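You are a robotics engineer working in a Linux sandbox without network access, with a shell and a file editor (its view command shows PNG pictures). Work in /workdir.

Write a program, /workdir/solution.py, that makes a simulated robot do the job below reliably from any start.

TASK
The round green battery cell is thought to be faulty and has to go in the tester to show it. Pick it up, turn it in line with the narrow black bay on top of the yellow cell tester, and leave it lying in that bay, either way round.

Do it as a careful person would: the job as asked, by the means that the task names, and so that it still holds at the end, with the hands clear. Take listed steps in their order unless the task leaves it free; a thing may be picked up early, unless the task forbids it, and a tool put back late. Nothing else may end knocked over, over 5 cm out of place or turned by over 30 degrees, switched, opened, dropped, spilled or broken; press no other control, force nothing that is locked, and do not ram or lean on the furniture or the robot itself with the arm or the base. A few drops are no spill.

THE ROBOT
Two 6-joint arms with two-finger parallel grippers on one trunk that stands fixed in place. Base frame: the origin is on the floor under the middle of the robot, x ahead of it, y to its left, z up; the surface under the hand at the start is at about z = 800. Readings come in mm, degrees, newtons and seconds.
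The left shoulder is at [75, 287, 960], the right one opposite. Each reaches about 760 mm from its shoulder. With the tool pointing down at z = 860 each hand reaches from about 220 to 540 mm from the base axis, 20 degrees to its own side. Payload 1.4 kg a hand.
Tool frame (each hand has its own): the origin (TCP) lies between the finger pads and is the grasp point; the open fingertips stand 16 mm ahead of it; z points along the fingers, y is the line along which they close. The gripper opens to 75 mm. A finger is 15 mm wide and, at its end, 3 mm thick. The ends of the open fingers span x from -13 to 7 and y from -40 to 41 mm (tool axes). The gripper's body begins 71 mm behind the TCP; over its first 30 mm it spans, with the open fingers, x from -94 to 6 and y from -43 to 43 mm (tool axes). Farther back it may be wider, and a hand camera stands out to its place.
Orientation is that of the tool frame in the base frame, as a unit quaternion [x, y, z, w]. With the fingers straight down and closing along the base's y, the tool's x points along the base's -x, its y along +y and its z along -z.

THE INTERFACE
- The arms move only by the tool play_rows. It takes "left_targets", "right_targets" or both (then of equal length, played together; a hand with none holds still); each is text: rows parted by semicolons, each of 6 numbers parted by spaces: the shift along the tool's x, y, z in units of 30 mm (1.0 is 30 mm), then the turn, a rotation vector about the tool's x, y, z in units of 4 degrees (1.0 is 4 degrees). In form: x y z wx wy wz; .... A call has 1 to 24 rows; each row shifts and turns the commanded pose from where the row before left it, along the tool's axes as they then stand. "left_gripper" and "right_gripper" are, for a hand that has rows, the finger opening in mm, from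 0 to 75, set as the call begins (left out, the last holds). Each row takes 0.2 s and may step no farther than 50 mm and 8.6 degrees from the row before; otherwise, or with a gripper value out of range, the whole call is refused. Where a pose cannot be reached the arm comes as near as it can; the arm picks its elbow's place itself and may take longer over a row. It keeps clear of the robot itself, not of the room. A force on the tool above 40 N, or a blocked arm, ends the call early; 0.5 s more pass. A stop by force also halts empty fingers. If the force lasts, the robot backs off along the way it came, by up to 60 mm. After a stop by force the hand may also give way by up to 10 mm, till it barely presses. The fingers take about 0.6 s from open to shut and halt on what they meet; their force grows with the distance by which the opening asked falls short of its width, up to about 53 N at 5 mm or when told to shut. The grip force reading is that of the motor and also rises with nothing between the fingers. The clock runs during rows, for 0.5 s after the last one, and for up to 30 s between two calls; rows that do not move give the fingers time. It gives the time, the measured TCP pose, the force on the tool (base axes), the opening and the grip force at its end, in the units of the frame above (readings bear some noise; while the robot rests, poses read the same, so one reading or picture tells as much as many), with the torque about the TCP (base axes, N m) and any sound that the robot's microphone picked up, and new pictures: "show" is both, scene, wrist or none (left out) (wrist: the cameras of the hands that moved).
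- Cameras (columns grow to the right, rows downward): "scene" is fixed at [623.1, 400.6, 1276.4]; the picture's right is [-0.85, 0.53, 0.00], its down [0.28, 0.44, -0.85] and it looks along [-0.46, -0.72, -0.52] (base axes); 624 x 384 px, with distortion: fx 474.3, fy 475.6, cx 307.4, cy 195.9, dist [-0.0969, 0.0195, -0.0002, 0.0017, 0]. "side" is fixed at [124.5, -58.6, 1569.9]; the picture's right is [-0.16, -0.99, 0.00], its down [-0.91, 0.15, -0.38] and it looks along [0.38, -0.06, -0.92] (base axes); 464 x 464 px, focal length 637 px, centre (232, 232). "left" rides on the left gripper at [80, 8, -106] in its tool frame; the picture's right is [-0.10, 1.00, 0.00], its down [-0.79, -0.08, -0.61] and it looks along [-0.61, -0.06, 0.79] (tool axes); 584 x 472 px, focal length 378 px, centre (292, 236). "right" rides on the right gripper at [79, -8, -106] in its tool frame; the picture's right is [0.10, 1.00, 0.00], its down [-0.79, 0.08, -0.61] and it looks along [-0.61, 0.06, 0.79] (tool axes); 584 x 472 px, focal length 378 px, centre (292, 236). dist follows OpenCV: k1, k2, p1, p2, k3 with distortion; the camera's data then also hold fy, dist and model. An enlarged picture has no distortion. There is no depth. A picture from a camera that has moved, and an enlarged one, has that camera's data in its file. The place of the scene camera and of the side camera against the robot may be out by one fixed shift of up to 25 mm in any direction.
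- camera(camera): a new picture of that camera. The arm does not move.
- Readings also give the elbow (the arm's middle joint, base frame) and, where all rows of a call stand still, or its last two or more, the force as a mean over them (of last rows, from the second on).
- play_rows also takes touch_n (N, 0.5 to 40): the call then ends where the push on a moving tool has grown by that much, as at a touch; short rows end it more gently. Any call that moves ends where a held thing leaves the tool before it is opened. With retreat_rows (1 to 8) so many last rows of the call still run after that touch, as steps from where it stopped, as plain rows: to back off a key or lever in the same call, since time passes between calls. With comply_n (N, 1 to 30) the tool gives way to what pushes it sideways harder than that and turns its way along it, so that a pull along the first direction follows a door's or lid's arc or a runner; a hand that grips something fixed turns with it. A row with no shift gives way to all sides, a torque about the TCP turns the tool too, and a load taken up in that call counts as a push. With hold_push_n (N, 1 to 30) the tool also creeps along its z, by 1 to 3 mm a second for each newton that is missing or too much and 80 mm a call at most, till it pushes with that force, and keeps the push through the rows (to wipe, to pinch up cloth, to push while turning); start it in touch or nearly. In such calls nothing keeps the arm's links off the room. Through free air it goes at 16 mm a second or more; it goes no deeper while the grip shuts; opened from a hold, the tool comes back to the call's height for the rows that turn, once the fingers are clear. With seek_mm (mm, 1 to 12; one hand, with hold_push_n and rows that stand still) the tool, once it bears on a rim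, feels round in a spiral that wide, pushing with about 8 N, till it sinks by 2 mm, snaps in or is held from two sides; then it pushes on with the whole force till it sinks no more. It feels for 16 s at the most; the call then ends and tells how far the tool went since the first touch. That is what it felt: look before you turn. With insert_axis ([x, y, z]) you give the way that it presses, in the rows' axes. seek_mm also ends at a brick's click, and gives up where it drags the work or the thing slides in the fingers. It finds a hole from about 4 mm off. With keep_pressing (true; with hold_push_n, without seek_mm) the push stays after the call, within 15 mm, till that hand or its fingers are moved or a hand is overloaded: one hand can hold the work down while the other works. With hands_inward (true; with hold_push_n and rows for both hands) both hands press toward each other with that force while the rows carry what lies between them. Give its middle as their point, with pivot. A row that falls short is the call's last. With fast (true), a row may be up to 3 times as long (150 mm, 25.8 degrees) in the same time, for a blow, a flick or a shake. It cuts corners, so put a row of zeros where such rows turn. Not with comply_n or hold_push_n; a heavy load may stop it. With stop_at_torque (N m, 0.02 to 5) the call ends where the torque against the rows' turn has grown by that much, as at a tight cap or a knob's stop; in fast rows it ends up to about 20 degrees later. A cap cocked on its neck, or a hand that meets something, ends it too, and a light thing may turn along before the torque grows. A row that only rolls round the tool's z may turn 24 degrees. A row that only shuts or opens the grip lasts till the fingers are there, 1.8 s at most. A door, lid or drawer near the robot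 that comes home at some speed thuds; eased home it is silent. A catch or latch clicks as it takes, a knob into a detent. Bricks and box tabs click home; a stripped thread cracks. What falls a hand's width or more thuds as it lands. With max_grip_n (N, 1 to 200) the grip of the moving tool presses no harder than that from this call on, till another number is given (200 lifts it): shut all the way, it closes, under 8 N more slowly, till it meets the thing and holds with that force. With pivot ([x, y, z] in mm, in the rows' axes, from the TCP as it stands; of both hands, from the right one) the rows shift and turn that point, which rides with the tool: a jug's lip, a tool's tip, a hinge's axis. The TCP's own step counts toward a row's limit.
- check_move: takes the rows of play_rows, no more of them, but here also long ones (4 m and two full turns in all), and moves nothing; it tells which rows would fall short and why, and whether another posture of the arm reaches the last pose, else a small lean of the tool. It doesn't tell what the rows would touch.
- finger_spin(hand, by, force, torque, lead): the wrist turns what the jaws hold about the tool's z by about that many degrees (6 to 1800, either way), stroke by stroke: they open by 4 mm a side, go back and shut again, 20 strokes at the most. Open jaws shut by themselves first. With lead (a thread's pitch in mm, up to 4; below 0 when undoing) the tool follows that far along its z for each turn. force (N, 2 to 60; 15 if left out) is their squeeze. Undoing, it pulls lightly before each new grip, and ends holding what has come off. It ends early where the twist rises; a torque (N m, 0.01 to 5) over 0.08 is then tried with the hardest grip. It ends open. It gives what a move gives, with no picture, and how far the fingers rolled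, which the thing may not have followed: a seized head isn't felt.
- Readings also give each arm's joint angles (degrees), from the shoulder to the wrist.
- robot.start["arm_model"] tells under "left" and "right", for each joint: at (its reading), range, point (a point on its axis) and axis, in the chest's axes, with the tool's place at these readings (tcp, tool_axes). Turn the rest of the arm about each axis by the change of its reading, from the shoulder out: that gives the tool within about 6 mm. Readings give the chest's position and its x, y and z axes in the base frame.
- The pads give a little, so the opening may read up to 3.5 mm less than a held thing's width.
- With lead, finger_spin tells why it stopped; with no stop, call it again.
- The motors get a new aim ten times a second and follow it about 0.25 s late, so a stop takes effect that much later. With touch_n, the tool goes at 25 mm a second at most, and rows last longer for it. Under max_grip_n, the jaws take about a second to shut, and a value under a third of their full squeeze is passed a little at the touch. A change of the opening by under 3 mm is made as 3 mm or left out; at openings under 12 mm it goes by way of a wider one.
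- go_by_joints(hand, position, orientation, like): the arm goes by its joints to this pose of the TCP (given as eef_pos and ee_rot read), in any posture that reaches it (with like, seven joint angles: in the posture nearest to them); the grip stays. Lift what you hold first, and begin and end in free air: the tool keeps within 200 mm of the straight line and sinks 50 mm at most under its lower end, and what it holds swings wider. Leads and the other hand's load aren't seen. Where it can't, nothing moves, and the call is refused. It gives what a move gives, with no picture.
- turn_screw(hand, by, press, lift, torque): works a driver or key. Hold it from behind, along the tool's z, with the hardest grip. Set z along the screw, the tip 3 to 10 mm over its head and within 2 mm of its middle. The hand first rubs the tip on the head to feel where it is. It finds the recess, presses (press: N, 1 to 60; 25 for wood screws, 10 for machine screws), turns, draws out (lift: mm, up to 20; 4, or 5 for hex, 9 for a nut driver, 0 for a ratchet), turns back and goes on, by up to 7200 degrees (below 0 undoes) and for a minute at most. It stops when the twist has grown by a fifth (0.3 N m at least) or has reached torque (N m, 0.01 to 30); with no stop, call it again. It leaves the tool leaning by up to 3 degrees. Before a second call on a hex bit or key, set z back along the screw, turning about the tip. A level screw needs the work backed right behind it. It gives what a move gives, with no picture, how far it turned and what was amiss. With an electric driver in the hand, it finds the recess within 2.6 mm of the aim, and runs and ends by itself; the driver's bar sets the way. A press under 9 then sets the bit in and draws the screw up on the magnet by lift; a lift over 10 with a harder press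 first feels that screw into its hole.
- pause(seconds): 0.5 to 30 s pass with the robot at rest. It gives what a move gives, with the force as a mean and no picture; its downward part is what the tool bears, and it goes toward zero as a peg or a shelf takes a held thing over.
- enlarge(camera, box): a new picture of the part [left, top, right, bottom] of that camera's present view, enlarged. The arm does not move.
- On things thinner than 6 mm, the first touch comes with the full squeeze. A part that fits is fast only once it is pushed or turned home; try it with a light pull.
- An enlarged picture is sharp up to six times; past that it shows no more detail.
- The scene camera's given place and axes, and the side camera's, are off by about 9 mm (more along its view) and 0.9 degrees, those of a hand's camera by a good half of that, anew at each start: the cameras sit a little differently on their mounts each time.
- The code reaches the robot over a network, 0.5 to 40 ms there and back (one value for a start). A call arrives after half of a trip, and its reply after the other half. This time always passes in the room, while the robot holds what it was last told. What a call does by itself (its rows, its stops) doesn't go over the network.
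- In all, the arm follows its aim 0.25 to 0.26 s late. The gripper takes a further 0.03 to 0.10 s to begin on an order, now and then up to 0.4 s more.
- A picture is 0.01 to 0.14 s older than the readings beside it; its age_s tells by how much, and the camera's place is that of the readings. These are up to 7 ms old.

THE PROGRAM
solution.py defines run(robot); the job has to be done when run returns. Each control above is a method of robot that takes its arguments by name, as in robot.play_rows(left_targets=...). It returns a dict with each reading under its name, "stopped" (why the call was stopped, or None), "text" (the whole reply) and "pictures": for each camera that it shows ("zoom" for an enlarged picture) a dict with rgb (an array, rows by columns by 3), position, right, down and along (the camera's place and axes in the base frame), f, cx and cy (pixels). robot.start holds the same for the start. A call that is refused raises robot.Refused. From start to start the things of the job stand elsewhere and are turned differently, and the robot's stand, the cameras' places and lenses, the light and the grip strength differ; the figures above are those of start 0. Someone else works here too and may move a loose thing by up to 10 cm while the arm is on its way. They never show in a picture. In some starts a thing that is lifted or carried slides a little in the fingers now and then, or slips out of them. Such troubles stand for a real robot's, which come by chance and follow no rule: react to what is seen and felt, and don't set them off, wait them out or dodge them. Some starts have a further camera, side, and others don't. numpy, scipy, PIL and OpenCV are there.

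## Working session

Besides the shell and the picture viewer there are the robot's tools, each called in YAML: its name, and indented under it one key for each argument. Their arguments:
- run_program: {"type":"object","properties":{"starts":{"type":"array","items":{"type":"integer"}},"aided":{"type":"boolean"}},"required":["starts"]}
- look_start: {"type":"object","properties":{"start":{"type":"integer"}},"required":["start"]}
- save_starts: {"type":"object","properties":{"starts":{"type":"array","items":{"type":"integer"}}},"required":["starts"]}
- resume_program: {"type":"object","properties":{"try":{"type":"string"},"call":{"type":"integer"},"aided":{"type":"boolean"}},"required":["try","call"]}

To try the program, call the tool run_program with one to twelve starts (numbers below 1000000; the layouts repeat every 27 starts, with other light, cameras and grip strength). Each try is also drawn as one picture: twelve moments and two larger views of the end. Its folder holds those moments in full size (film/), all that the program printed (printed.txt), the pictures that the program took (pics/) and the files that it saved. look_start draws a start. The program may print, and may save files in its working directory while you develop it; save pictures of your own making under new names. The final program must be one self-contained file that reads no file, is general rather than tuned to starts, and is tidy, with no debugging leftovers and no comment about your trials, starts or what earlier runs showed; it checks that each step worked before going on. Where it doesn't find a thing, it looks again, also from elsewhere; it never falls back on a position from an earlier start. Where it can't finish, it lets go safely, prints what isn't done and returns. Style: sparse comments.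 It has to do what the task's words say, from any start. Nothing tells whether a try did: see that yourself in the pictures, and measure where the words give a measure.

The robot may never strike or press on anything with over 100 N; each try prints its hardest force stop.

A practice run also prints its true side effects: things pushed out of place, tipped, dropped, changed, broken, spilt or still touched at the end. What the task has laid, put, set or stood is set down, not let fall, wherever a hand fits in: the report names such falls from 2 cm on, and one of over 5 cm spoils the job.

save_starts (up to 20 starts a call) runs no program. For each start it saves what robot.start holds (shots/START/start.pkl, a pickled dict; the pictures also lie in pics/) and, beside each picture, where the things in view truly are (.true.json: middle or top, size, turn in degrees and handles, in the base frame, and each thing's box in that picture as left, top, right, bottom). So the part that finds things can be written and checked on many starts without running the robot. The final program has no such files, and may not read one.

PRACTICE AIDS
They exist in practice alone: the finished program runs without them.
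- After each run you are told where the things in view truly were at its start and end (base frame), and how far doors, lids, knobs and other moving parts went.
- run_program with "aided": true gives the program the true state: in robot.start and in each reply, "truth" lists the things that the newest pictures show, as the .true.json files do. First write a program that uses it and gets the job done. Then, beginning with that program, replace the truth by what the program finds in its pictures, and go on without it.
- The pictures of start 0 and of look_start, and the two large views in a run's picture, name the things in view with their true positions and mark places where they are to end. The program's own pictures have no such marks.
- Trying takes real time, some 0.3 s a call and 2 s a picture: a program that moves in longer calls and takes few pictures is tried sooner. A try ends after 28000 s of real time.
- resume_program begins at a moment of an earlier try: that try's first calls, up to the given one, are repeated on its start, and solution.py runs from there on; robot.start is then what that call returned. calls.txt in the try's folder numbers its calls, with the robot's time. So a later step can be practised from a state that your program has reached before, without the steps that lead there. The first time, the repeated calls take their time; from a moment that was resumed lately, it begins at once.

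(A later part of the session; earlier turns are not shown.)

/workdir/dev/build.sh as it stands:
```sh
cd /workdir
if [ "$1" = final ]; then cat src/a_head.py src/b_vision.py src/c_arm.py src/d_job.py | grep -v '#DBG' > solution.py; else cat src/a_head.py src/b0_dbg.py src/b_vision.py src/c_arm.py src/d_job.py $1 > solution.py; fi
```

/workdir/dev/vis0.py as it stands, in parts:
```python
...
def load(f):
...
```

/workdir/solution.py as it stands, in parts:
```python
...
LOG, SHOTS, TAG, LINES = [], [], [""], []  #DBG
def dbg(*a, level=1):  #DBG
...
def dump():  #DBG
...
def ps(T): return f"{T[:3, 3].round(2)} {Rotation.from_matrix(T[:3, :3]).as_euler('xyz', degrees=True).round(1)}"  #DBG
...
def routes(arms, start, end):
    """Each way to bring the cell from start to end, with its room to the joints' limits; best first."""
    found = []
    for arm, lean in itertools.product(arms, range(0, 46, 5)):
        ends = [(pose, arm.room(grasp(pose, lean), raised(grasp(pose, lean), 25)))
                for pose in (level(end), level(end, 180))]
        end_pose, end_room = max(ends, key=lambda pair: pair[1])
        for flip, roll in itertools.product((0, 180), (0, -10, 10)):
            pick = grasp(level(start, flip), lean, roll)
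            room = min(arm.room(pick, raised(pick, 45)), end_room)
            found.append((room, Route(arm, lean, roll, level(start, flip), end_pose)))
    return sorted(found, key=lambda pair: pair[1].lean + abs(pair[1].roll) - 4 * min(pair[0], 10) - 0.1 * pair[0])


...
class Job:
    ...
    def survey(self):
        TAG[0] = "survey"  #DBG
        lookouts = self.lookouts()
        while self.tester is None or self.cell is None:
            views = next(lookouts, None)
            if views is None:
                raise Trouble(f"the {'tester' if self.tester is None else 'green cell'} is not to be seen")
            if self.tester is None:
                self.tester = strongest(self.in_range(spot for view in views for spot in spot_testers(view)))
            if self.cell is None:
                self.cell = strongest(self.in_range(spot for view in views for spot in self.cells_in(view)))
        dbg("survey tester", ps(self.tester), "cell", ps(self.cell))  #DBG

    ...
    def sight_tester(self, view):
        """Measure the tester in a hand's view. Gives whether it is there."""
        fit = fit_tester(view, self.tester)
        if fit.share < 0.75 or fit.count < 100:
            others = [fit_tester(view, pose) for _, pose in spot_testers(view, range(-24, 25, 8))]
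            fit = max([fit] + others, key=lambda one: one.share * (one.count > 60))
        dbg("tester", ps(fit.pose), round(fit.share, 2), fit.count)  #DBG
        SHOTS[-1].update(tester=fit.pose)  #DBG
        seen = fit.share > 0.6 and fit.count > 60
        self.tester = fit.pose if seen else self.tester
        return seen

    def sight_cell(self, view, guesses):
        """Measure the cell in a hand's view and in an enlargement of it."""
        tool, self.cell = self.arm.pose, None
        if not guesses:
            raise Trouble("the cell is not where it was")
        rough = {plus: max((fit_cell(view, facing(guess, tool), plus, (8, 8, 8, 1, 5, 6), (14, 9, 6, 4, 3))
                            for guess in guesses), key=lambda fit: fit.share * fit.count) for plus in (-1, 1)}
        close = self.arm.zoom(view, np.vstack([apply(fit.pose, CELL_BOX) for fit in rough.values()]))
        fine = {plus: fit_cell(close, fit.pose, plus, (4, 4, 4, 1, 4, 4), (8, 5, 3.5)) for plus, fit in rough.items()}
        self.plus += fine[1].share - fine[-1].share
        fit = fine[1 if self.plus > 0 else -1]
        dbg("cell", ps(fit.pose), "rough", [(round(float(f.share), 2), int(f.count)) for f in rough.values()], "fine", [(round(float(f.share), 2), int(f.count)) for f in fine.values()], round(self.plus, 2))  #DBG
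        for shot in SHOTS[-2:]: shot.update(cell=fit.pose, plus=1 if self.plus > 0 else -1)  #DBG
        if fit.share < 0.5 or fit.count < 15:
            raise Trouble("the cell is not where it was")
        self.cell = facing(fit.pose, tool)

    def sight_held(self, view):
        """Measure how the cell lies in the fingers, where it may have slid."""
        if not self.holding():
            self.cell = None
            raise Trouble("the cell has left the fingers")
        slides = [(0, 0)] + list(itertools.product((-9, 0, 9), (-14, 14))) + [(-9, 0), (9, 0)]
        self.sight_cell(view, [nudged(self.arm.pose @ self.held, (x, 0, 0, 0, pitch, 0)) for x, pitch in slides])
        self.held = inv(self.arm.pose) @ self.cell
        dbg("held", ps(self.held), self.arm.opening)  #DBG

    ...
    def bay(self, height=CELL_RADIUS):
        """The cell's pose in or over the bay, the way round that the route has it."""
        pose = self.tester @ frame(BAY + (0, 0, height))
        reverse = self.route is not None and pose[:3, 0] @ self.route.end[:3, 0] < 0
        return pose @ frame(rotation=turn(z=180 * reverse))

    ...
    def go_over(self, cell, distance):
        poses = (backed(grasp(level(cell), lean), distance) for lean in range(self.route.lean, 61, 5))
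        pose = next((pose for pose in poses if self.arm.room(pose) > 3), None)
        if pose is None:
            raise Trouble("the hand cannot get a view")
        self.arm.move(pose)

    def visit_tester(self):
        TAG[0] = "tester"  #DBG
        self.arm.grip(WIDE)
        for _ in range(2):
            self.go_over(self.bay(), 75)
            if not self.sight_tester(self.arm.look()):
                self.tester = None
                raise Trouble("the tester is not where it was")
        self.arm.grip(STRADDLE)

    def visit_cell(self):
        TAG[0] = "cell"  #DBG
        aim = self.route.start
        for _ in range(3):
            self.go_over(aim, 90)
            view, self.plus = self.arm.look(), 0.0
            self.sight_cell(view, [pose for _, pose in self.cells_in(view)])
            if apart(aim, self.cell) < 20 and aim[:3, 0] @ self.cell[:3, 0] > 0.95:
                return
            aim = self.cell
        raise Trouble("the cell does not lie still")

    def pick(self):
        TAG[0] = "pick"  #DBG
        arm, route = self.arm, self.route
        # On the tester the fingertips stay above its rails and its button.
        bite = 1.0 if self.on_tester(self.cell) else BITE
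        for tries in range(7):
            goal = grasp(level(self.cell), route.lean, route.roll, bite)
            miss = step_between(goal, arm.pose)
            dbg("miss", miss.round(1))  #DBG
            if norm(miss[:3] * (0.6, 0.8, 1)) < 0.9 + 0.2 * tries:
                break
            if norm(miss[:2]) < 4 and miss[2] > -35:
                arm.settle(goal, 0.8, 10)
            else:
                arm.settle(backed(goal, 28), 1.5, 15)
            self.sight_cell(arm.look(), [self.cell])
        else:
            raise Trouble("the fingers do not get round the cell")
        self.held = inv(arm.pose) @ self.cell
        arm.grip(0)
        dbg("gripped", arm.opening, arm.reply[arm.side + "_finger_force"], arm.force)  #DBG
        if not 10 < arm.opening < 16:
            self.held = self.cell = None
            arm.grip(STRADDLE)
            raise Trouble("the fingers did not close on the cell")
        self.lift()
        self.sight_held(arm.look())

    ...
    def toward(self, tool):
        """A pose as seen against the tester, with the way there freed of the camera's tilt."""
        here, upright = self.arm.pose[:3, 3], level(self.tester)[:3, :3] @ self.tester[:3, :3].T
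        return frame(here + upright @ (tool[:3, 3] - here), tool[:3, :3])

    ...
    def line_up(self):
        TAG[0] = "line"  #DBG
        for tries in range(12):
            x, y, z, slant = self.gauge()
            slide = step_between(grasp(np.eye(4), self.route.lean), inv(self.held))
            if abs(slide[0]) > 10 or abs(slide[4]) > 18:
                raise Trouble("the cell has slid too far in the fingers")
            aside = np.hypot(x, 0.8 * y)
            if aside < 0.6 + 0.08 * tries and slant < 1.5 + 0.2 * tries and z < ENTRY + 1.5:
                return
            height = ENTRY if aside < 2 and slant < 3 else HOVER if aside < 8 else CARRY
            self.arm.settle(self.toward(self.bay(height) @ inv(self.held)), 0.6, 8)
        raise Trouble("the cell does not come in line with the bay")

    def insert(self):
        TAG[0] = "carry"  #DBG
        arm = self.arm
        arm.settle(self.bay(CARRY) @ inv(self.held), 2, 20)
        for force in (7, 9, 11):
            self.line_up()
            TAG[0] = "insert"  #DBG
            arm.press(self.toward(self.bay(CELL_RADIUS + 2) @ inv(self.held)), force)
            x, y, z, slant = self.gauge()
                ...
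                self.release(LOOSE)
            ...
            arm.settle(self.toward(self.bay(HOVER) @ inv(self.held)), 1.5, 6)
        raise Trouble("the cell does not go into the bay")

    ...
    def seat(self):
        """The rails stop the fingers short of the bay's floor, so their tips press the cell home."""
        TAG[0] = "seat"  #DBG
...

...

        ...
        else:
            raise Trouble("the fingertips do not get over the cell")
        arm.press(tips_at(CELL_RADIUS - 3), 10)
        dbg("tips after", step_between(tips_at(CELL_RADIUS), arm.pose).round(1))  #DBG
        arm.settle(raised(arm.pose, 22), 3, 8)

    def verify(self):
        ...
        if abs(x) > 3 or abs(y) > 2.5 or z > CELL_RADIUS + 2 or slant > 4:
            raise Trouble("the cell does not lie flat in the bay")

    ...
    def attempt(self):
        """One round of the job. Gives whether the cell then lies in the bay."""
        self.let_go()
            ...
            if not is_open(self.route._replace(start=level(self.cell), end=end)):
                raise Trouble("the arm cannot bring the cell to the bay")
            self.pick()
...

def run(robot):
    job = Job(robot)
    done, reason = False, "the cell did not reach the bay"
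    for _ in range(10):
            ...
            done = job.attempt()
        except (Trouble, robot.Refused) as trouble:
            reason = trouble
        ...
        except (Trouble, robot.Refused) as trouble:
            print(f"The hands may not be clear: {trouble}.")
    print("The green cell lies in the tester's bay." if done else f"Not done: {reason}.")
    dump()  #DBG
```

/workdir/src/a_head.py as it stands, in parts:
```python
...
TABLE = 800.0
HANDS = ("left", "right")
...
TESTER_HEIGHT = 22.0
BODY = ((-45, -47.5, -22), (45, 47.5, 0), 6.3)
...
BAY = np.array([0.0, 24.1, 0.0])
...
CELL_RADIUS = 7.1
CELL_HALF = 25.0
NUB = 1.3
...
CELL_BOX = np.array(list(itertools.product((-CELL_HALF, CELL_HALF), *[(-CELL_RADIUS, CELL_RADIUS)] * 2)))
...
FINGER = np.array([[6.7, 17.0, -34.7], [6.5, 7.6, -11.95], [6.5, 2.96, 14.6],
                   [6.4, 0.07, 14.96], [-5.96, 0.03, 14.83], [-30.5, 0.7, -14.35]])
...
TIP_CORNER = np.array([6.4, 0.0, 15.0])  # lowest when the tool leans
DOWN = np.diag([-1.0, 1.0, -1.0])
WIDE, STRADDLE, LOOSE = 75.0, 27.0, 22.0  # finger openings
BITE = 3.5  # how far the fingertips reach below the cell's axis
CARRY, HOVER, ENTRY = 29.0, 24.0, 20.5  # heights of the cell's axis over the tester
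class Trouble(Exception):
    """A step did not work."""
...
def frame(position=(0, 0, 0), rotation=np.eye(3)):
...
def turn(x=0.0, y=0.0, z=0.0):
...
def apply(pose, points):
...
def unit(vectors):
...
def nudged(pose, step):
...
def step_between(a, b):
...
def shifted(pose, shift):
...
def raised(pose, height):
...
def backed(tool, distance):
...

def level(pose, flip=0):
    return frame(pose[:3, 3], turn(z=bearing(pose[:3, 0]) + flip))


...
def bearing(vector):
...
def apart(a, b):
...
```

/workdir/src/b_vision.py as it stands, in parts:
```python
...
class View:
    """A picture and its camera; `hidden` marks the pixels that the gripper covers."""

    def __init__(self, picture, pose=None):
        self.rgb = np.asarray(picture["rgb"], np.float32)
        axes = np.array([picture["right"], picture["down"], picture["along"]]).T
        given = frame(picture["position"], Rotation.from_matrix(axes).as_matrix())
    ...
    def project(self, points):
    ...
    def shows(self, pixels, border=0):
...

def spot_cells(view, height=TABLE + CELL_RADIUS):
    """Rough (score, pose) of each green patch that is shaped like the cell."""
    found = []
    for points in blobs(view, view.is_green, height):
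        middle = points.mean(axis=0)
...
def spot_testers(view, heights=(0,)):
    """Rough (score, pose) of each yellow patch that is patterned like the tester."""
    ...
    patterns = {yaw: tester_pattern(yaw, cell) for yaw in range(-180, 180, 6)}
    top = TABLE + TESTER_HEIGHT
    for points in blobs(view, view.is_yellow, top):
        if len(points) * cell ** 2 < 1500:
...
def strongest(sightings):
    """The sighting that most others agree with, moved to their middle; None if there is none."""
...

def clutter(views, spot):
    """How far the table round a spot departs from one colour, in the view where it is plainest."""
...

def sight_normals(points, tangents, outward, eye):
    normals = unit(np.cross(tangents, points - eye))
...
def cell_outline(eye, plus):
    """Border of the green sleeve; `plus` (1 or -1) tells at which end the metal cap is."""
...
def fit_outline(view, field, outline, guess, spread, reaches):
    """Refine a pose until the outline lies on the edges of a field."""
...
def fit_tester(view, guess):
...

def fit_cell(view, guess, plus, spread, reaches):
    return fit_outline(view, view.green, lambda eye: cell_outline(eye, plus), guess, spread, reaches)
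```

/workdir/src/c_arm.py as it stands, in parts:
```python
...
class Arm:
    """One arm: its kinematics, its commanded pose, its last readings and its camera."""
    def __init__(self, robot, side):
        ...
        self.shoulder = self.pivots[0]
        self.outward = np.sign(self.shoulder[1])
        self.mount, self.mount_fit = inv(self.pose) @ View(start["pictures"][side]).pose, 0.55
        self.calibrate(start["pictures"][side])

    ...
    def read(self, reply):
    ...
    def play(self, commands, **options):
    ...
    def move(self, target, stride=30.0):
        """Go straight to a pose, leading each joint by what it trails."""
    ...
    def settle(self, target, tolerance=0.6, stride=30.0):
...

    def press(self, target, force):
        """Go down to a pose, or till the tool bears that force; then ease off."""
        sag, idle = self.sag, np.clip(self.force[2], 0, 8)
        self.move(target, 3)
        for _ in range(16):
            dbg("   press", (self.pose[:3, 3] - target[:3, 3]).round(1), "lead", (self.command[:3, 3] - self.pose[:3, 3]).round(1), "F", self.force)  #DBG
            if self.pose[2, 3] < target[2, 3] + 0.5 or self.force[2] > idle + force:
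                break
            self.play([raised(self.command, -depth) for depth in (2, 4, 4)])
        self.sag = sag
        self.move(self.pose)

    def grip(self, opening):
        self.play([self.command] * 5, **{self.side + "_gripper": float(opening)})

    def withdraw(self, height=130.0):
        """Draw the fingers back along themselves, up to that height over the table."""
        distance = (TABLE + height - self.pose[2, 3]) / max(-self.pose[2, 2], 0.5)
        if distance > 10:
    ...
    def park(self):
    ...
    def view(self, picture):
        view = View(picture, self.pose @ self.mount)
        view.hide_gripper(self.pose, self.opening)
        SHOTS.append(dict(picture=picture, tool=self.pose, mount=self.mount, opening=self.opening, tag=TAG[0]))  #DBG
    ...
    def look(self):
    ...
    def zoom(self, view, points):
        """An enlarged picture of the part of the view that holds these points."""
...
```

View /workdir/dev/m1.png

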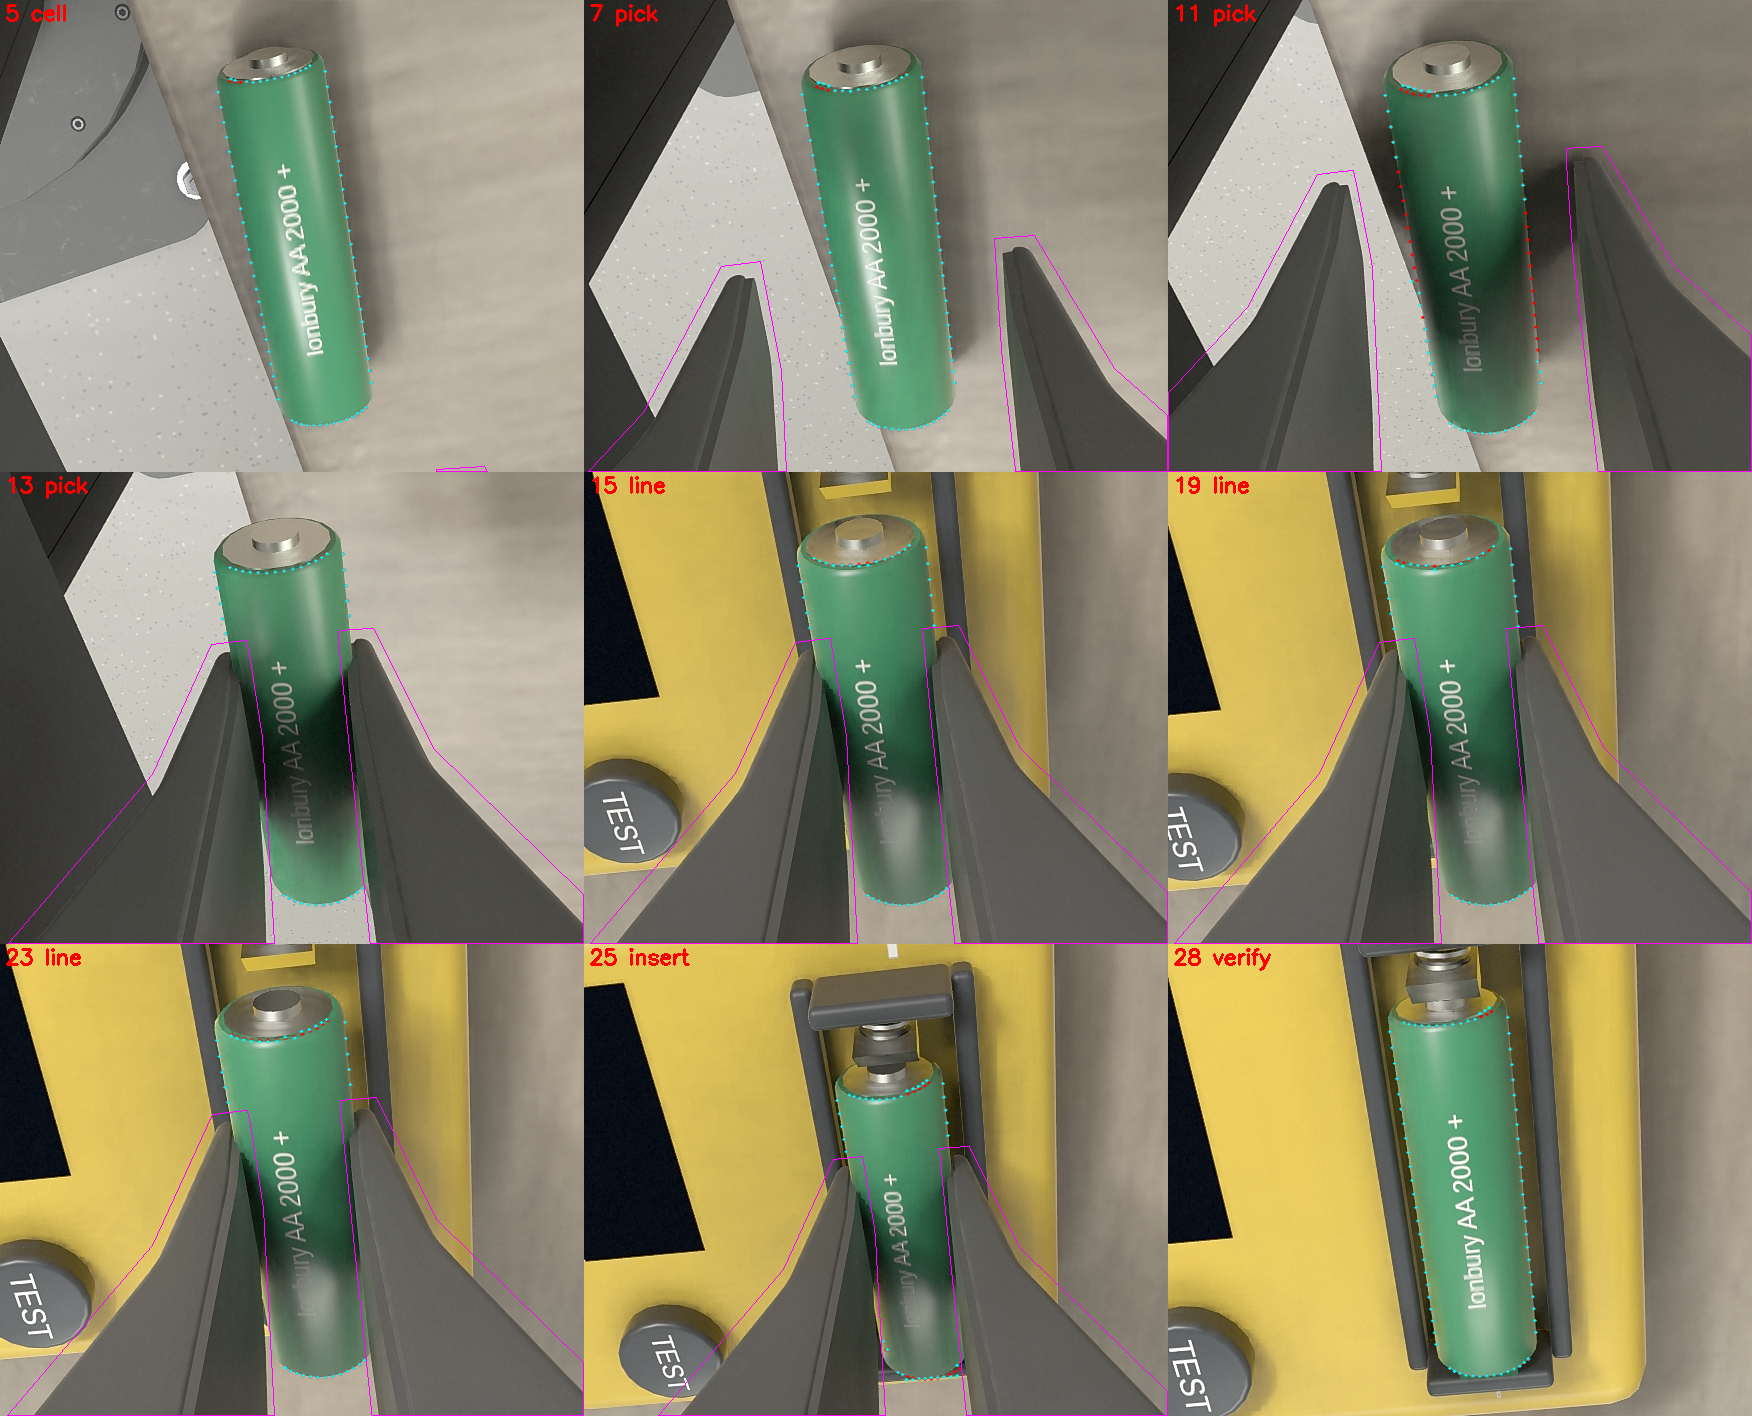

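```bash
cd /workdir && python3 - <<'E'
p='src/a_head.py'; s=open(p).read()
s=s.replace('''def level(pose, flip=0):
    return frame(pose[:3, 3], turn(z=bearing(pose[:3, 0]) + flip))
''','''def level(pose, twist=0):
    return frame(pose[:3, 3], turn(z=bearing(pose[:3, 0]) + twist))


def at_height(pose, height):
    return raised(pose, height - pose[2, 3])
''')
open(p,'w').write(s)

p='src/b_vision.py'; s=open(p).read()
s=s.replace('''    def __init__(self, picture, pose=None):
        self.rgb = np.asarray(picture["rgb"], np.float32)
''','''    def __init__(self, picture, pose=None, floor=TABLE):
        self.rgb, self.floor = np.asarray(picture["rgb"], np.float32), floor
''')
s=s.replace('''def spot_cells(view, height=TABLE + CELL_RADIUS):
    """Rough (score, pose) of each green patch that is shaped like the cell."""
    found = []
''','''def spot_cells(view, support=0.0):
    """Rough (score, pose) of each green patch that is shaped like a cell lying that far over the table."""
    found, height = [], view.floor + support + CELL_RADIUS
''')
s=s.replace("    top = TABLE + TESTER_HEIGHT\n","    top = view.floor + TESTER_HEIGHT\n")
a=s.index("def clutter("); b=s.index("def sight_normals(")
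s=s[:a]+'''def clutter(views, spot, size):
    """How far the table round a spot departs from one colour, in the view where it is plainest."""
    steps, rates = np.linspace(-size, size, 25), [1.0]
    for view in views:
        pixels = view.project(list(itertools.product(spot[0, 3] + steps, spot[1, 3] + steps, [view.floor])))
        if view.shows(pixels).all():
            colours = view.rgb[pixels[:, 1].astype(int), pixels[:, 0].astype(int)]
            usual = np.median(colours, axis=0)
            rates.append(np.percentile(norm(colours - usual, axis=1), 99) / (norm(usual) + 1))
    return min(rates)


'''+s[b:]
a=s.index("def fit_cell(")
s=s[:a]+'''def fit_cell(view, guesses, plus, spread, reaches):
    """The first good fit, or else the best, from these guesses and search widths."""
    fits = []
    for reach, guess in itertools.product(reaches, guesses):
        widths = np.geomspace(reach, 3.2, 5)
        fits.append(fit_outline(view, view.green, lambda eye: cell_outline(eye, plus), guess, spread, widths))
        if fits[-1].share > 0.85 and fits[-1].count > 20:
            break
    return max(fits, key=lambda fit: fit.share * (fit.count > 15))


def cap_likeness(view, fit, plus):
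    """How well the outline and the colour of the nearer end bear out a cap at that end."""
    end = np.sign(apply(inv(fit.pose), view.pose[:3, 3])[0])
    ring = [turn(x=angle) @ (end * (CELL_HALF - NUB * (end == plus)), 4, 0) for angle in range(0, 360, 15)]
    pixels = view.project(apply(fit.pose, ring))
    u, v = pixels[view.shows(pixels)].astype(int).T
    return fit.share - 0.4 * (view.is_green[v, u] == (end == plus)).sum() / len(ring)


'''
open(p,'w').write(s)

p='src/c_arm.py'; s=open(p).read()
s=s.replace('''        self.outward = np.sign(self.shoulder[1])
''','''        self.outward = np.sign(self.shoulder[1])
        self.floor = TABLE  # the table's height as this arm reads it
''')
s=s.replace("View(picture, self.pose @ self.mount)\n","View(picture, self.pose @ self.mount, self.floor)\n")
a=s.index("    def press(self"); b=s.index("    def grip(self")
s=s[:a]+'''    def press(self, target, force):
        """Go down to a pose, or till the tool stalls and bears that force; then ease off."""
        sag, idle = self.sag, np.clip(self.force[2], 0, 8)
        self.move(at_height(target, max(target[2, 3], self.pose[2, 3] - 12)), 3)
        for _ in range(25):
            dbg("   press", (self.pose[:3, 3] - target[:3, 3]).round(1), "lead", (self.command[:3, 3] - self.pose[:3, 3]).round(1), "F", self.force)  #DBG
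            height = self.pose[2, 3]
            if height < target[2, 3] + 0.5:
                break
            self.play([raised(self.command, -depth) for depth in (2, 4, 4)])
            if self.force[2] > idle + force + 4 * max(height - self.pose[2, 3] - 1, 0):
                break
        dbg("   pressed", (self.pose[:3, 3] - target[:3, 3]).round(1), "lead", (self.command[:3, 3] - self.pose[:3, 3]).round(1), "F", self.force)  #DBG
        self.sag = sag
        self.move(self.pose)
        self.sag = sag

'''+s[b:]
s=s.replace("distance = (TABLE + height - self.pose[2, 3])","distance = (self.floor + height - self.pose[2, 3])")
open(p,'w').write(s)
E
cat > src/d_job.py <<'E'
# The job

# How far a cell may be from a guess (shift, turn): lying loose, in the fingers, in the bay.
LYING, HELD, SEATED = (8, 8, 8, 1, 5, 6), (3, 0.5, 3, 1, 4, 1), (1, 1, 3, 1, 3, 2)


def grasp(cell, lean, bite=BITE, setback=7.9):
    """The tool's pose round a cell, leaning toward the cell's x."""
    rotation = turn(y=-lean) @ DOWN
    corner = np.array([(lean / 45 - 1) * setback, 0, -bite])
    return cell @ frame(corner - rotation @ TIP_CORNER, rotation)


def toward_hand(cell, tool):
    """The cell's frame, rolled so that its z points toward the hand."""
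    x, y = cell[:3, 0], unit(np.cross(cell[:3, 0], tool[:3, 2]))
    return frame(cell[:3, 3], np.c_[x, y, np.cross(x, y)])


def same_way(cell, other):
    return cell @ frame(rotation=turn(z=180 * (cell[:3, 0] @ other[:3, 0] < 0)))


class Route(collections.namedtuple("Route", "arm lean roll by_ends start end")):
    """A way for one arm to bring the cell from one pose to another."""

    @property
    def opening(self):
        return 68.0 if self.by_ends else STRADDLE

    def pick(self, cell, bite=BITE):
        if self.by_ends:
            return grasp(level(cell, 90), self.lean, bite + 0.5, 5.2)
        return grasp(level(cell) @ frame(rotation=turn(x=self.roll)), self.lean, bite)

    def place(self):
        return self._replace(roll=0, lean=0 if self.by_ends else self.lean).pick(self.end)

    def is_clear(self, margin):
        pick, place = self.pick(self.start), self.place()
        return self.arm.is_clear(raised(pick, 45), shifted(pick, (-margin, 0, -margin / 2)), raised(pick, 45),
                                 raised(place, 25), place)


class Job:
    def __init__(self, robot):
        self.robot = robot
        self.arms = [Arm(robot, side) for side in HANDS]
        self.fixed = [name for name in robot.start["pictures"] if name not in HANDS]
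        self.views = [View(robot.start["pictures"][name]) for name in self.fixed]
        self.views += [arm.view(robot.start["pictures"][arm.side]) for arm in self.arms]
        self.arm = self.route = None
        self.tester = self.cell = None  # None while their place is not known
        self.held = None  # the cell's pose in the tool frame
        self.plus = 0.0  # its sign tells at which end of the cell's x the cap is, its size how surely

    # Finding things

    def overview(self):
        self.views = [View(self.robot.camera(camera=name)["pictures"][name]) for name in self.fixed]
        self.views += [arm.look() for arm in self.arms]
        return self.views

    def lookouts(self):
        """Sets of views, from more and more places."""
        if self.route is None:
            yield self.views
        for arm in self.arms:
            arm.park()
            arm.grip(WIDE)
        yield self.overview()
        for arm in self.arms:
            for swing, reach in itertools.product((-55, -25, 5), (250, 360)):
                heading = turn(z=swing * arm.outward)
                pose = frame((*arm.shoulder[:2], TABLE + 170) + heading @ (reach, 0, 0), heading @ DOWN)
                if arm.room(pose) > 3 and arm.is_clear(pose):
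                    arm.move(pose)
                    yield [arm.look()]
            arm.park()

    def find(self, spotter, views):
        return strongest([(score, pose) for view in views for score, pose in spotter(view)
                          if min(norm(pose[:3, 3] - arm.shoulder) for arm in self.arms) < 760])

    def survey(self):
        TAG[0] = "survey"  #DBG
        lookouts = self.lookouts()
        while self.tester is None or self.cell is None:
            views = next(lookouts, None)
            if views is None:
                raise Trouble(f"the {'tester' if self.tester is None else 'green cell'} is not to be seen")
            if self.tester is None:
                self.tester = self.find(spot_testers, views)
            if self.cell is None:
                self.cell = self.find(self.cells_in, views)
        dbg("survey tester", ps(self.tester), "cell", ps(self.cell))  #DBG

    def on_tester(self, cell):
        return self.tester is not None and abs(apply(inv(self.tester), cell[:3, 3])[:2]).max() < 47

    def cells_in(self, view):
        return [spot for spot in spot_cells(view, TESTER_HEIGHT) if self.on_tester(spot[1])] or spot_cells(view)

    def sight_tester(self, view):
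        """Measure the tester in a hand's view. Gives whether it is there."""
        fit = fit_tester(view, self.tester)
        if fit.share < 0.75 or fit.count < 100:
            others = [fit_tester(view, pose) for _, pose in spot_testers(view, range(-24, 25, 8))]
            fit = max([fit] + others, key=lambda one: one.share * (one.count > 60))
        dbg("tester", ps(fit.pose), round(fit.share, 2), fit.count)  #DBG
        SHOTS[-1].update(tester=fit.pose)  #DBG
        if fit.share < 0.6 or fit.count <= 60:
            return False
        self.tester, self.arm.floor = fit.pose, fit.pose[2, 3] - TESTER_HEIGHT
        return True

    def expect_tester(self, view):
        if not self.sight_tester(view):
            self.tester = self.cell = None
            raise Trouble("the tester is not where it was")

    def sight_cell(self, view, guesses, spread):
        """Measure the cell in a hand's view and in an enlargement of it."""
        self.cell = None
        if not guesses:
            raise Trouble("the cell is not where it was")
        guesses = [toward_hand(guess, self.arm.pose) for guess in guesses]
        ends = (-1, 1) if abs(self.plus) < 0.5 and spread is LYING else (1 if self.plus > 0 else -1,)
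        rough = {plus: fit_cell(view, guesses, plus, spread, (6, 14)) for plus in ends}
        close = self.arm.zoom(view, np.vstack([apply(fit.pose, CELL_BOX) for fit in rough.values()]))
        fine = {plus: fit_cell(close, [rough[plus].pose], plus, np.minimum(spread, 4), (8,)) for plus in ends}
        if len(ends) > 1:
            self.plus += cap_likeness(close, fine[1], 1) - cap_likeness(close, fine[-1], -1)
        fit = fine[1 if self.plus > 0 else -1]
        dbg("cell", ps(fit.pose), "rough", [(round(float(f.share), 2), int(f.count)) for f in rough.values()], "fine", [(round(float(f.share), 2), int(f.count)) for f in fine.values()], round(self.plus, 2))  #DBG
        for shot in SHOTS[-2:]: shot.update(cell=fit.pose, plus=1 if self.plus > 0 else -1)  #DBG
        if fit.share < 0.45 or fit.count < 15:
            raise Trouble("the cell is not where it was")
        self.cell = toward_hand(fit.pose, self.arm.pose)

    def sight_held(self, view):
        """Measure how the cell lies in the fingers, where it may have slid."""
        if not self.holding():
            raise Trouble("the cell has left the fingers")
        slides = itertools.product((0, -6, 6), (0, -12, 12))
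        self.sight_cell(view, [nudged(self.arm.pose @ self.held, (x, 0, 0, 0, pitch, 0)) for x, pitch in slides], HELD)
        self.held = inv(self.arm.pose) @ self.cell
        dbg("held", ps(self.held), self.arm.opening)  #DBG

    def holding(self):
        return self.held is not None and self.arm.opening > 9

    def bay(self, height=CELL_RADIUS):
        """The cell's pose in or over the bay, the way round that the route has it."""
        pose = self.tester @ frame(BAY + (0, 0, height))
        return pose if self.route is None else same_way(pose, self.route.end)

    def offset(self):
        """The cell against the bay: x, y, the height of its axis, and its slant."""
        cell = inv(self.bay(0)) @ self.cell
        dbg("OFFSET", ps(cell))  #DBG
        return (*cell[:3, 3], np.degrees(np.arcsin(min(norm(cell[1:3, 0]), 1))))

    # Planning

    def lying(self, cell, arm):
        return at_height(level(cell), arm.floor + TESTER_HEIGHT * self.on_tester(cell) + CELL_RADIUS)

    def fouls_tester(self, route):
        edge = np.linspace(FINGER[:-1], FINGER[1:], 10).reshape(-1, 3) + (0, route.opening / 2, 0)
        points = apply(route.pick(route.start), np.vstack([edge, edge * (1, -1, 1)]))
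        low = points[points[:, 2] < route.arm.floor + TESTER_HEIGHT - 3]
        return (abs(apply(inv(level(self.tester)), low)[:, :2]) < BODY[1][:2]).all(axis=1).any()

    def routes(self, arms, start, end):
        """Each way to bring the cell from start to end, with its room to the joints' limits; best first."""
        styles = [(0, False), (-10, False), (10, False)] + [(0, True)] * (not self.on_tester(end))
        found = []
        for arm, lean, (roll, by_ends), flip in itertools.product(arms, range(0, 46, 5), styles, (0, 180)):
            ways = [Route(arm, lean, roll, by_ends, self.lying(level(start, flip), arm),
                          self.lying(level(end, twist), arm)) for twist in (0, 180)]
            if roll == flip == 0:
                end_rooms = [arm.room(way.place(), raised(way.place(), 25)) for way in ways]
            route, pick = ways[np.argmax(end_rooms)], ways[0].pick(ways[0].start)
            room = min(arm.room(pick, raised(pick, 45)), max(end_rooms)) - 50 * self.fouls_tester(route)
            # A hand that leans far carries its camera low over what stands behind the cell.
            crowded = lean >= 30 and room > 0 and clutter(self.views, pick @ arm.mount, 30) > 0.3
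            cost = lean + abs(roll) + 5 * by_ends + 30 * crowded - 4 * min(room, 10) - 0.1 * room
            found.append((cost, room, route))
        return [entry[1:] for entry in sorted(found, key=lambda entry: entry[0])]

    def best_route(self, arms, start, end, margins=(12, 6, 3)):
        candidates = [route for room, route in self.routes(arms, start, end) if room > 2][:24]
        return next((route for margin in margins for route in candidates if route.is_clear(margin)), None)

    def free_spots(self, near):
        views = self.overview()
        spots = [frame((x, y, TABLE + CELL_RADIUS)) for x in range(280, 471, 38) for y in range(-210, 211, 35)]
        spots = [spot for spot in spots if apart(spot, self.tester) > 125]
        return sorted(spots, key=lambda spot: max(clutter(views, spot, 56), 0.2) + apart(spot, near) / 2000)[:12]

    def plan(self):
        """Choose a route to the bay, or else to a free spot from which one leads there."""
        route = self.best_route(self.arms, self.cell, self.bay())
        if route is None:
            for spot in self.free_spots(self.cell):
                if self.best_route(self.arms, spot, self.bay()):
                    route = self.best_route(self.arms, self.cell, spot)
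                if route:
                    break
        # If none is open, the least bad one still leads to a closer look.
        self.route = route or self.routes(self.arms, self.cell, self.bay())[0][1]
        self.arm = self.route.arm
        dbg("plan", route is not None, self.arm.side, self.route[1:4], ps(self.route.start), ps(self.route.end))  #DBG

    # Steps

    def go_over(self, cell, distance):
        poses = (backed(self.route._replace(lean=lean, roll=0).pick(cell), distance)
                 for lean in range(self.route.lean, 61, 5))
        pose = next((pose for pose in poses if self.arm.room(pose) > 3), None)
        if pose is None:
            raise Trouble("the hand cannot get a view")
        self.arm.move(pose)

    def visit_tester(self):
        TAG[0] = "tester"  #DBG
        self.arm.grip(WIDE)
        for distance in (90, 60):
            self.go_over(self.lying(self.bay(), self.arm), distance)
            self.expect_tester(self.arm.look())
        self.arm.withdraw(100)

    def visit_cell(self, final):
        """Look at the cell from near by, and fit the route to where it truly lies."""
        TAG[0] = "cell"  #DBG
        arm = self.arm
        for _ in range(4):
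            before = self.route
            if abs(arm.opening - before.opening) > 3:
                arm.grip(before.opening)
            self.go_over(before.start, 90)
            view, self.plus = arm.look(), 0.0
            self.sight_cell(view, [same_way(pose, before.start) for _, pose in self.cells_in(view)], LYING)
            if not self.on_tester(self.cell):
                arm.floor = self.cell[2, 3] - CELL_RADIUS
            route = self.best_route([arm], self.cell, self.bay() if final else before.end, (6, 3, 0))
            if route is None:
                raise Trouble("the arm cannot bring the cell to the bay")
            self.route = route
            dbg("refined", self.route[1:4], ps(self.route.start), ps(self.route.end))  #DBG
            if (apart(before.start, route.start) < 30 and before.start[:3, 0] @ route.start[:3, 0] > 0.9
                    and route.by_ends == before.by_ends):
                return
        raise Trouble("the cell does not lie still")

    def pick(self):
        TAG[0] = "pick"  #DBG
        arm, route = self.arm, self.route
        # On the tester the fingertips stay above its rails and its button.
        bite = 1.0 if self.on_tester(self.cell) else BITE
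        for tries in range(8):
            goal = route.pick(self.cell, bite)
            miss = (arm.pose[:3, 3] - goal[:3, 3]) @ level(self.cell)[:3, :3]
            off_line = step_between(goal, arm.pose)
            dbg("miss", miss.round(1), off_line.round(1))  #DBG
            if norm(miss / (3, 2, 1)) < 0.8 + 0.15 * tries:
                break
            if abs(off_line[0]) < 6 and abs(off_line[1]) < 3.5 and off_line[2] > -35:
                arm.settle(goal, 0.8, 10)
            else:
                arm.settle(backed(goal, 26), 1.5, 15)
            self.sight_cell(arm.look(), [self.cell], LYING)
        else:
            raise Trouble("the fingers do not get round the cell")
        self.held = inv(arm.pose) @ self.cell
        self.held[1, 3] = 0
        arm.grip(0)
        dbg("gripped", arm.opening, arm.reply[arm.side + "_finger_force"], arm.force)  #DBG
        if not -4.5 < arm.opening - 2 * (CELL_HALF if route.by_ends else CELL_RADIUS) < 2:
            self.held = self.cell = None
            arm.grip(route.opening)
            raise Trouble("the fingers did not close on the cell")

    def lift(self):
        """Bring the fingertips straight up to where the cell clears the tester."""
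        rise = self.arm.floor + TESTER_HEIGHT + CARRY - BITE - apply(self.arm.pose, TIP_CORNER)[2]
        if rise > 3:
            self.arm.settle(raised(self.arm.pose, rise), 4, 12)

    def toward(self, tool):
        """A pose as seen against the tester, with the way there freed of the camera's tilt."""
        here, upright = self.arm.pose[:3, 3], level(self.tester)[:3, :3] @ self.tester[:3, :3].T
        return frame(here + upright @ (tool[:3, 3] - here), tool[:3, :3])

    def carry(self):
        """Bring the cell over the bay; follow the tester if it has been moved. Gives the view there."""
        TAG[0] = "carry"  #DBG
        for _ in range(3):
            self.lift()
            bay = at_height(self.bay(), self.arm.floor + TESTER_HEIGHT + CARRY)
            self.arm.settle(bay @ inv(self.held), 4, 20)
            view = self.arm.look()
            if self.sight_tester(view):
                return view
            tester = self.find(spot_testers, self.overview())
            if tester is None:
                break
            self.tester = tester
        raise Trouble("the tester is not where it was")

    def line_up(self):
        view = self.carry()
        TAG[0] = "line"  #DBG
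        for tries in range(14):
            self.sight_held(view)
            slide = step_between(grasp(np.eye(4), self.route.lean), inv(self.held))
            if abs(slide[0]) > 10 or abs(slide[4]) > 18:
                raise Trouble("the cell has slid too far in the fingers")
            x, y, z, slant = self.offset()
            aside = np.hypot(x, 0.8 * y)
            if aside < 0.7 + 0.08 * tries and slant < 1.5 + 0.2 * tries and z < ENTRY + 2:
                return
            height = ENTRY if aside < 3 and slant < 3 else HOVER if aside < 8 else CARRY
            self.arm.settle(self.toward(self.bay(height) @ inv(self.held)), 0.6, 8)
            view = self.arm.look()
            if not self.sight_tester(view):
                view = self.carry()
        raise Trouble("the cell does not come in line with the bay")

    def insert(self):
        for force in (7, 9, 11):
            self.line_up()
            TAG[0] = "insert"  #DBG
            self.arm.press(self.toward(self.bay(CELL_RADIUS + 2) @ inv(self.held)), force)
            if self.holding() and self.sight_tester(self.arm.look()):
                self.cell = self.arm.pose @ self.held
                x, y, z, _ = self.offset()
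                if z < CELL_RADIUS + 5.5 and np.hypot(x, y) < 3.5:
                    self.release(LOOSE)
                    return
        raise Trouble("the cell does not go into the bay")

    def release(self, opening):
        self.cell, self.held = self.arm.pose @ self.held, None
        self.arm.grip(opening)
        self.arm.settle(raised(self.arm.pose, 22), 3, 8)

    def seat(self):
        """The rails stop the fingers short of the bay's floor, so their tips press the cell home."""
        TAG[0] = "seat"  #DBG
        arm = self.arm

        def tips_on(height):
            return self.toward(grasp(self.bay(height), self.route.lean, -CELL_RADIUS))

        arm.grip(0)
        height = max(self.offset()[2], CELL_RADIUS) + 7
        for tries in range(6):
            arm.settle(tips_on(height), 0.8, 10)
            self.expect_tester(arm.look())
            miss = (arm.pose[:3, 3] - tips_on(height)[:3, 3]) @ self.tester[:3, :3]
            dbg("tips", miss.round(1))  #DBG
            if norm(miss[:2] / (3, 1)) < 1 + 0.2 * tries:
                break
        else:
            raise Trouble("the fingertips do not get over the cell")
        arm.press(tips_on(CELL_RADIUS - 3), 10)
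        dbg("tips after", (arm.pose[:3, 3] - tips_on(CELL_RADIUS)[:3, 3]).round(1))  #DBG
        arm.settle(raised(arm.pose, 22), 3, 8)

    def verify(self):
        TAG[0] = "verify"  #DBG
        self.arm.grip(WIDE)
        view = self.arm.look()
        self.expect_tester(view)
        self.sight_cell(view, [same_way(self.bay(), self.cell)], SEATED)
        x, y, z, slant = self.offset()
        if abs(x) > 3 or abs(y) > 2.5 or z > CELL_RADIUS + 1.8 or slant > 4:
            raise Trouble("the cell does not lie flat in the bay")

    def set_down(self, spots):
        """Lay the cell on the first of these spots that the arm can reach, or else where it is."""
        TAG[0] = "down"  #DBG
        arm = self.arm
        self.lift()
        cells = [self.lying(level(spot, twist), arm) for spot in spots for twist in (0, 180)]
        tools = [cell @ inv(self.held) for cell in cells] + [self.route._replace(end=cell).place() for cell in cells]
        for tool in tools:
            if arm.room(tool, raised(tool, 45)) > 2 and arm.is_clear(raised(tool, 45), tool):
                arm.settle(raised(tool, TESTER_HEIGHT + CARRY - CELL_RADIUS), 4, 20)
                arm.settle(raised(tool, 15), 3, 10)
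                break
        arm.press(raised(arm.pose, -70), 3)
        self.release(self.route.opening)

    def let_go(self):
        if self.holding():
            self.lift()
            self.set_down(self.free_spots(self.arm.pose))
        if self.held is not None:
            self.held = self.cell = None

    def attempt(self):
        """One round of the job. Gives whether the cell then lies in the bay."""
        self.let_go()
        self.survey()
        for arm in self.arms:
            arm.park()
            arm.grip(STRADDLE)
        self.plan()
        final = self.on_tester(self.route.end)
        if final:
            self.visit_tester()
        self.visit_cell(final)
        x, y, z, slant = self.offset()
        if abs(x) > 2.5 or abs(y) > 3 or z > ENTRY or slant > 8:
            self.pick()
            if not final:
                self.set_down([self.route.end])
                return False
            self.insert()
        self.seat()
        self.verify()
        return True


def run(robot):
    job = Job(robot)
    done, reason = False, "the cell did not reach the bay"
    for _ in range(10):
        try:
            done = job.attempt()
        except (Trouble, robot.Refused) as trouble:
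            reason = trouble
            dbg("TROUBLE", trouble); print("trouble:", trouble)  #DBG
        except Exception: dump(); raise  #DBG
        if done:
            break
    for step in [job.let_go] + [arm.withdraw for arm in job.arms]:
        try:
            step()
        except (Trouble, robot.Refused) as trouble:
            print(f"The hands may not be clear: {trouble}.")
    print("The green cell lies in the tester's bay." if done else f"Not done: {reason}.")
    dump()  #DBG
E
sh dev/build.sh && sed -i 's/fit_cell(v,s\[.cell.\],s\[.plus.\],\[1e-3\]\*6,(6,))/fit_outline(v,v.green,lambda e: cell_outline(e,s["plus"]),s["cell"],[1e-3]*6,(6,))/' dev/over.py && cat > dev/t_plan.py <<'E'
import sys,pickle,time; sys.path[:0]=['/workdir','/workdir/dev']
from solution import *
class R:
    def check_move(self,**k): return dict(text='ok')
for s in [int(a) for a in sys.argv[1:]] or range(27):
    r=R(); r.start=pickle.load(open(f'/workdir/shots/{s}/start.pkl','rb')); t=time.time()
    j=Job(r); views=list(j.views); j.overview=lambda: views; j.survey(); j.plan(); print(s,LINES[-1],round(time.time()-t,1))
E
python3 dev/t_plan.py 10 37 20 47 15 42 26 53 4
```

```text
10 plan True right (40, -10, False) [624.01   4.49 807.1 ] [ 0.   0.  63.6] [470.    0.  807.1] [0. 0. 0.] 5.4
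37 plan True right (40, 0, False) [596.06  -0.74 807.1 ] [ 0.   0.  62.9] [470.    0.  807.1] [0. 0. 0.] 5.3
20 plan True right (30, 0, False) [ 397.56 -124.47  807.1 ] [ 0.   0.  34.9] [540.92  21.04 829.1 ] [0. 0. 0.] 1.8
47 plan True right (30, 0, False) [ 389.74 -121.69  807.1 ] [ 0.   0.  34.4] [527.45  26.6  829.1 ] [0. 0. 0.] 1.6
15 plan True right (10, 0, False) [412.22 -86.12 807.1 ] [  0.    0.  -33.4] [499.56 -76.85 829.1 ] [0. 0. 0.] 1.6
42 plan True right (10, 0, False) [432.   -92.41 807.1 ] [  0.    0.  -32.4] [523.55 -82.54 829.1 ] [0. 0. 0.] 1.6
26 plan True left (5, 0, False) [392.79 114.94 807.1 ] [  0.    0.  -87.8] [466.93  65.41 829.1 ] [0. 0. 0.] 1.7
53 plan True left (0, 0, False) [378.36 101.47 807.1 ] [  0.    0.  -88.7] [446.55  48.9  829.1 ] [0. 0. 0.] 1.5
4 plan True right (15, 0, False) [391.9  -74.87 807.1 ] [  0.    0.  121.5] [501.26 -39.09 829.1 ] [0. 0. 0.] 1.5
```

```bash
cd /workdir && cat > dev/t10.py <<'E'
import sys,pickle,time; sys.path[:0]=['/workdir','/workdir/dev']
from solution import *
class R:
    def check_move(self,**k): return dict(text='ok')
for s in (10,37):
    r=R(); r.start=pickle.load(open(f'/workdir/shots/{s}/start.pkl','rb'))
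    j=Job(r); views=list(j.views); j.overview=lambda: views; j.survey()
    for spot in (frame((470,0,807)),frame((394,70,807))):
        print(s,spot[:2,3])
        for room,rt in j.routes(j.arms,j.cell,spot)[:9]:
            cam=rt.pick(rt.start)@rt.arm.mount
            print('  ',round(room,1),rt.arm.side,rt[1:4],cam[:3,3].round(),round(clutter(views,cam,30),2),[round(clutter([v],cam,30),2) for v in views])
        print('  second leg',[(round(room,1),rt.arm.side,rt.lean) for room,rt in j.routes(j.arms,spot,j.bay())[:3]])
E
python3 dev/t10.py
```

```text
10 [470.   0.]
   12.9 right (40, -10, False) [ 557. -117.  853.] 0.23 [np.float32(0.23), np.float32(0.56), 1.0, 1.0]
   18.8 right (45, -10, False) [ 558. -120.  841.] 0.19 [np.float32(0.19), np.float32(0.56), 1.0, 1.0]
   7.3 right (45, 0, False) [ 563. -123.  841.] 0.18 [np.float32(0.18), np.float32(0.57), 1.0, 1.0]
   -13.6 left (35, 0, True) [518.  72. 863.] 0.08 [np.float32(0.08), np.float32(0.09), np.float32(0.08), 1.0]
   -13.6 left (40, 0, True) [514.  73. 852.] 0.08 [np.float32(0.08), np.float32(0.09), np.float32(0.09), 1.0]
   -14.3 right (35, -10, False) [ 557. -112.  864.] 0.23 [np.float32(0.23), np.float32(0.56), 1.0, 1.0]
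   -13.6 left (45, 0, True) [511.  75. 841.] 0.07 [np.float32(0.07), np.float32(0.09), np.float32(0.09), 1.0]
   -24.8 right (40, 0, False) [ 564. -120.  853.] 0.18 [np.float32(0.18), np.float32(0.56), 1.0, 1.0]
   -27.9 right (30, -10, False) [ 558. -107.  875.] 0.25 [np.float32(0.25), np.float32(0.56), 1.0, 1.0]
  second leg [(np.float64(12.4), 'left', 30), (np.float64(19.9), 'left', 35), (np.float64(24.8), 'left', 40)]
10 [394.  70.]
   14.6 left (40, 0, True) [514.  73. 852.] 0.08 [np.float32(0.08), np.float32(0.09), np.float32(0.09), 1.0]
   21.2 left (45, 0, True) [511.  75. 841.] 0.07 [np.float32(0.07), np.float32(0.09), np.float32(0.09), 1.0]
   12.9 right (40, -10, False) [ 557. -117.  853.] 0.23 [np.float32(0.23), np.float32(0.56), 1.0, 1.0]
   18.8 right (45, -10, False) [ 558. -120.  841.] 0.19 [np.float32(0.19), np.float32(0.56), 1.0, 1.0]
   7.3 right (45, 0, False) [ 563. -123.  841.] 0.18 [np.float32(0.18), np.float32(0.57), 1.0, 1.0]
   -11.3 left (35, 0, True) [518.  72. 863.] 0.08 [np.float32(0.08), np.float32(0.09), np.float32(0.08), 1.0]
   -14.3 right (35, -10, False) [ 557. -112.  864.] 0.23 [np.float32(0.23), np.float32(0.56), 1.0, 1.0]
   -24.8 right (40, 0, False) [ 564. -120.  853.] 0.18 [np.float32(0.18), np.float32(0.56), 1.0, 1.0]
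   -27.9 right (30, -10, False) [ 558. -107.  875.] 0.25 [np.float32(0.25), np.float32(0.56), 1.0, 1.0]
  second leg [(np.float64(12.4), 'left', 30), (np.float64(19.9), 'left', 35), (np.float64(20.3), 'left', 40)]
37 [470.   0.]
   14.6 right (40, 0, False) [ 541. -138.  857.] 0.53 [np.float32(0.53), 1.0, 1.0, 1.0]
   20.2 right (45, 0, False) [ 540. -141.  844.] 0.52 [np.float32(0.52), 1.0, 1.0, 1.0]
   17.0 right (35, -10, False) [ 534. -129.  871.] 0.52 [np.float32(0.52), 1.0, 1.0, 1.0]
   21.8 right (40, -10, False) [ 534. -134.  859.] 0.52 [np.float32(0.52), 1.0, 1.0, 1.0]
   7.6 right (30, -10, False) [ 534. -123.  883.] 0.52 [np.float32(0.52), 1.0, 1.0, 1.0]
   25.5 right (45, -10, False) [ 534. -138.  846.] 0.51 [np.float32(0.51), 1.0, 1.0, 1.0]
   11.9 right (45, 10, False) [ 546. -143.  842.] 0.53 [np.float32(0.53), 1.0, 1.0, 1.0]
   -7.4 right (35, 0, False) [ 543. -134.  870.] 0.52 [np.float32(0.52), 1.0, 1.0, 1.0]
   -14.1 left (30, 0, True) [482.  68. 877.] 0.09 [np.float32(0.09), np.float32(0.11), 1.0, 1.0]
  second leg [(np.float64(10.6), 'left', 30), (np.float64(19.0), 'left', 35), (np.float64(24.1), 'left', 40)]
37 [394.  70.]
   14.6 left (35, 0, True) [478.  70. 866.] 0.08 [np.float32(0.08), np.float32(0.11), 1.0, 1.0]
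   21.4 left (40, 0, True) [474.  72. 853.] 0.08 [np.float32(0.08), np.float32(0.11), 1.0, 1.0]
   26.0 left (45, 0, True) [471.  73. 841.] 0.08 [np.float32(0.08), np.float32(0.11), 1.0, 1.0]
   14.6 right (40, 0, False) [ 541. -138.  857.] 0.53 [np.float32(0.53), 1.0, 1.0, 1.0]
   20.2 right (45, 0, False) [ 540. -141.  844.] 0.52 [np.float32(0.52), 1.0, 1.0, 1.0]
   17.0 right (35, -10, False) [ 534. -129.  871.] 0.52 [np.float32(0.52), 1.0, 1.0, 1.0]
   21.8 right (40, -10, False) [ 534. -134.  859.] 0.52 [np.float32(0.52), 1.0, 1.0, 1.0]
   7.6 right (30, -10, False) [ 534. -123.  883.] 0.52 [np.float32(0.52), 1.0, 1.0, 1.0]
   25.5 right (45, -10, False) [ 534. -138.  846.] 0.51 [np.float32(0.51), 1.0, 1.0, 1.0]
  second leg [(np.float64(10.6), 'left', 30), (np.float64(19.0), 'left', 35), (np.float64(20.3), 'left', 40)]
```

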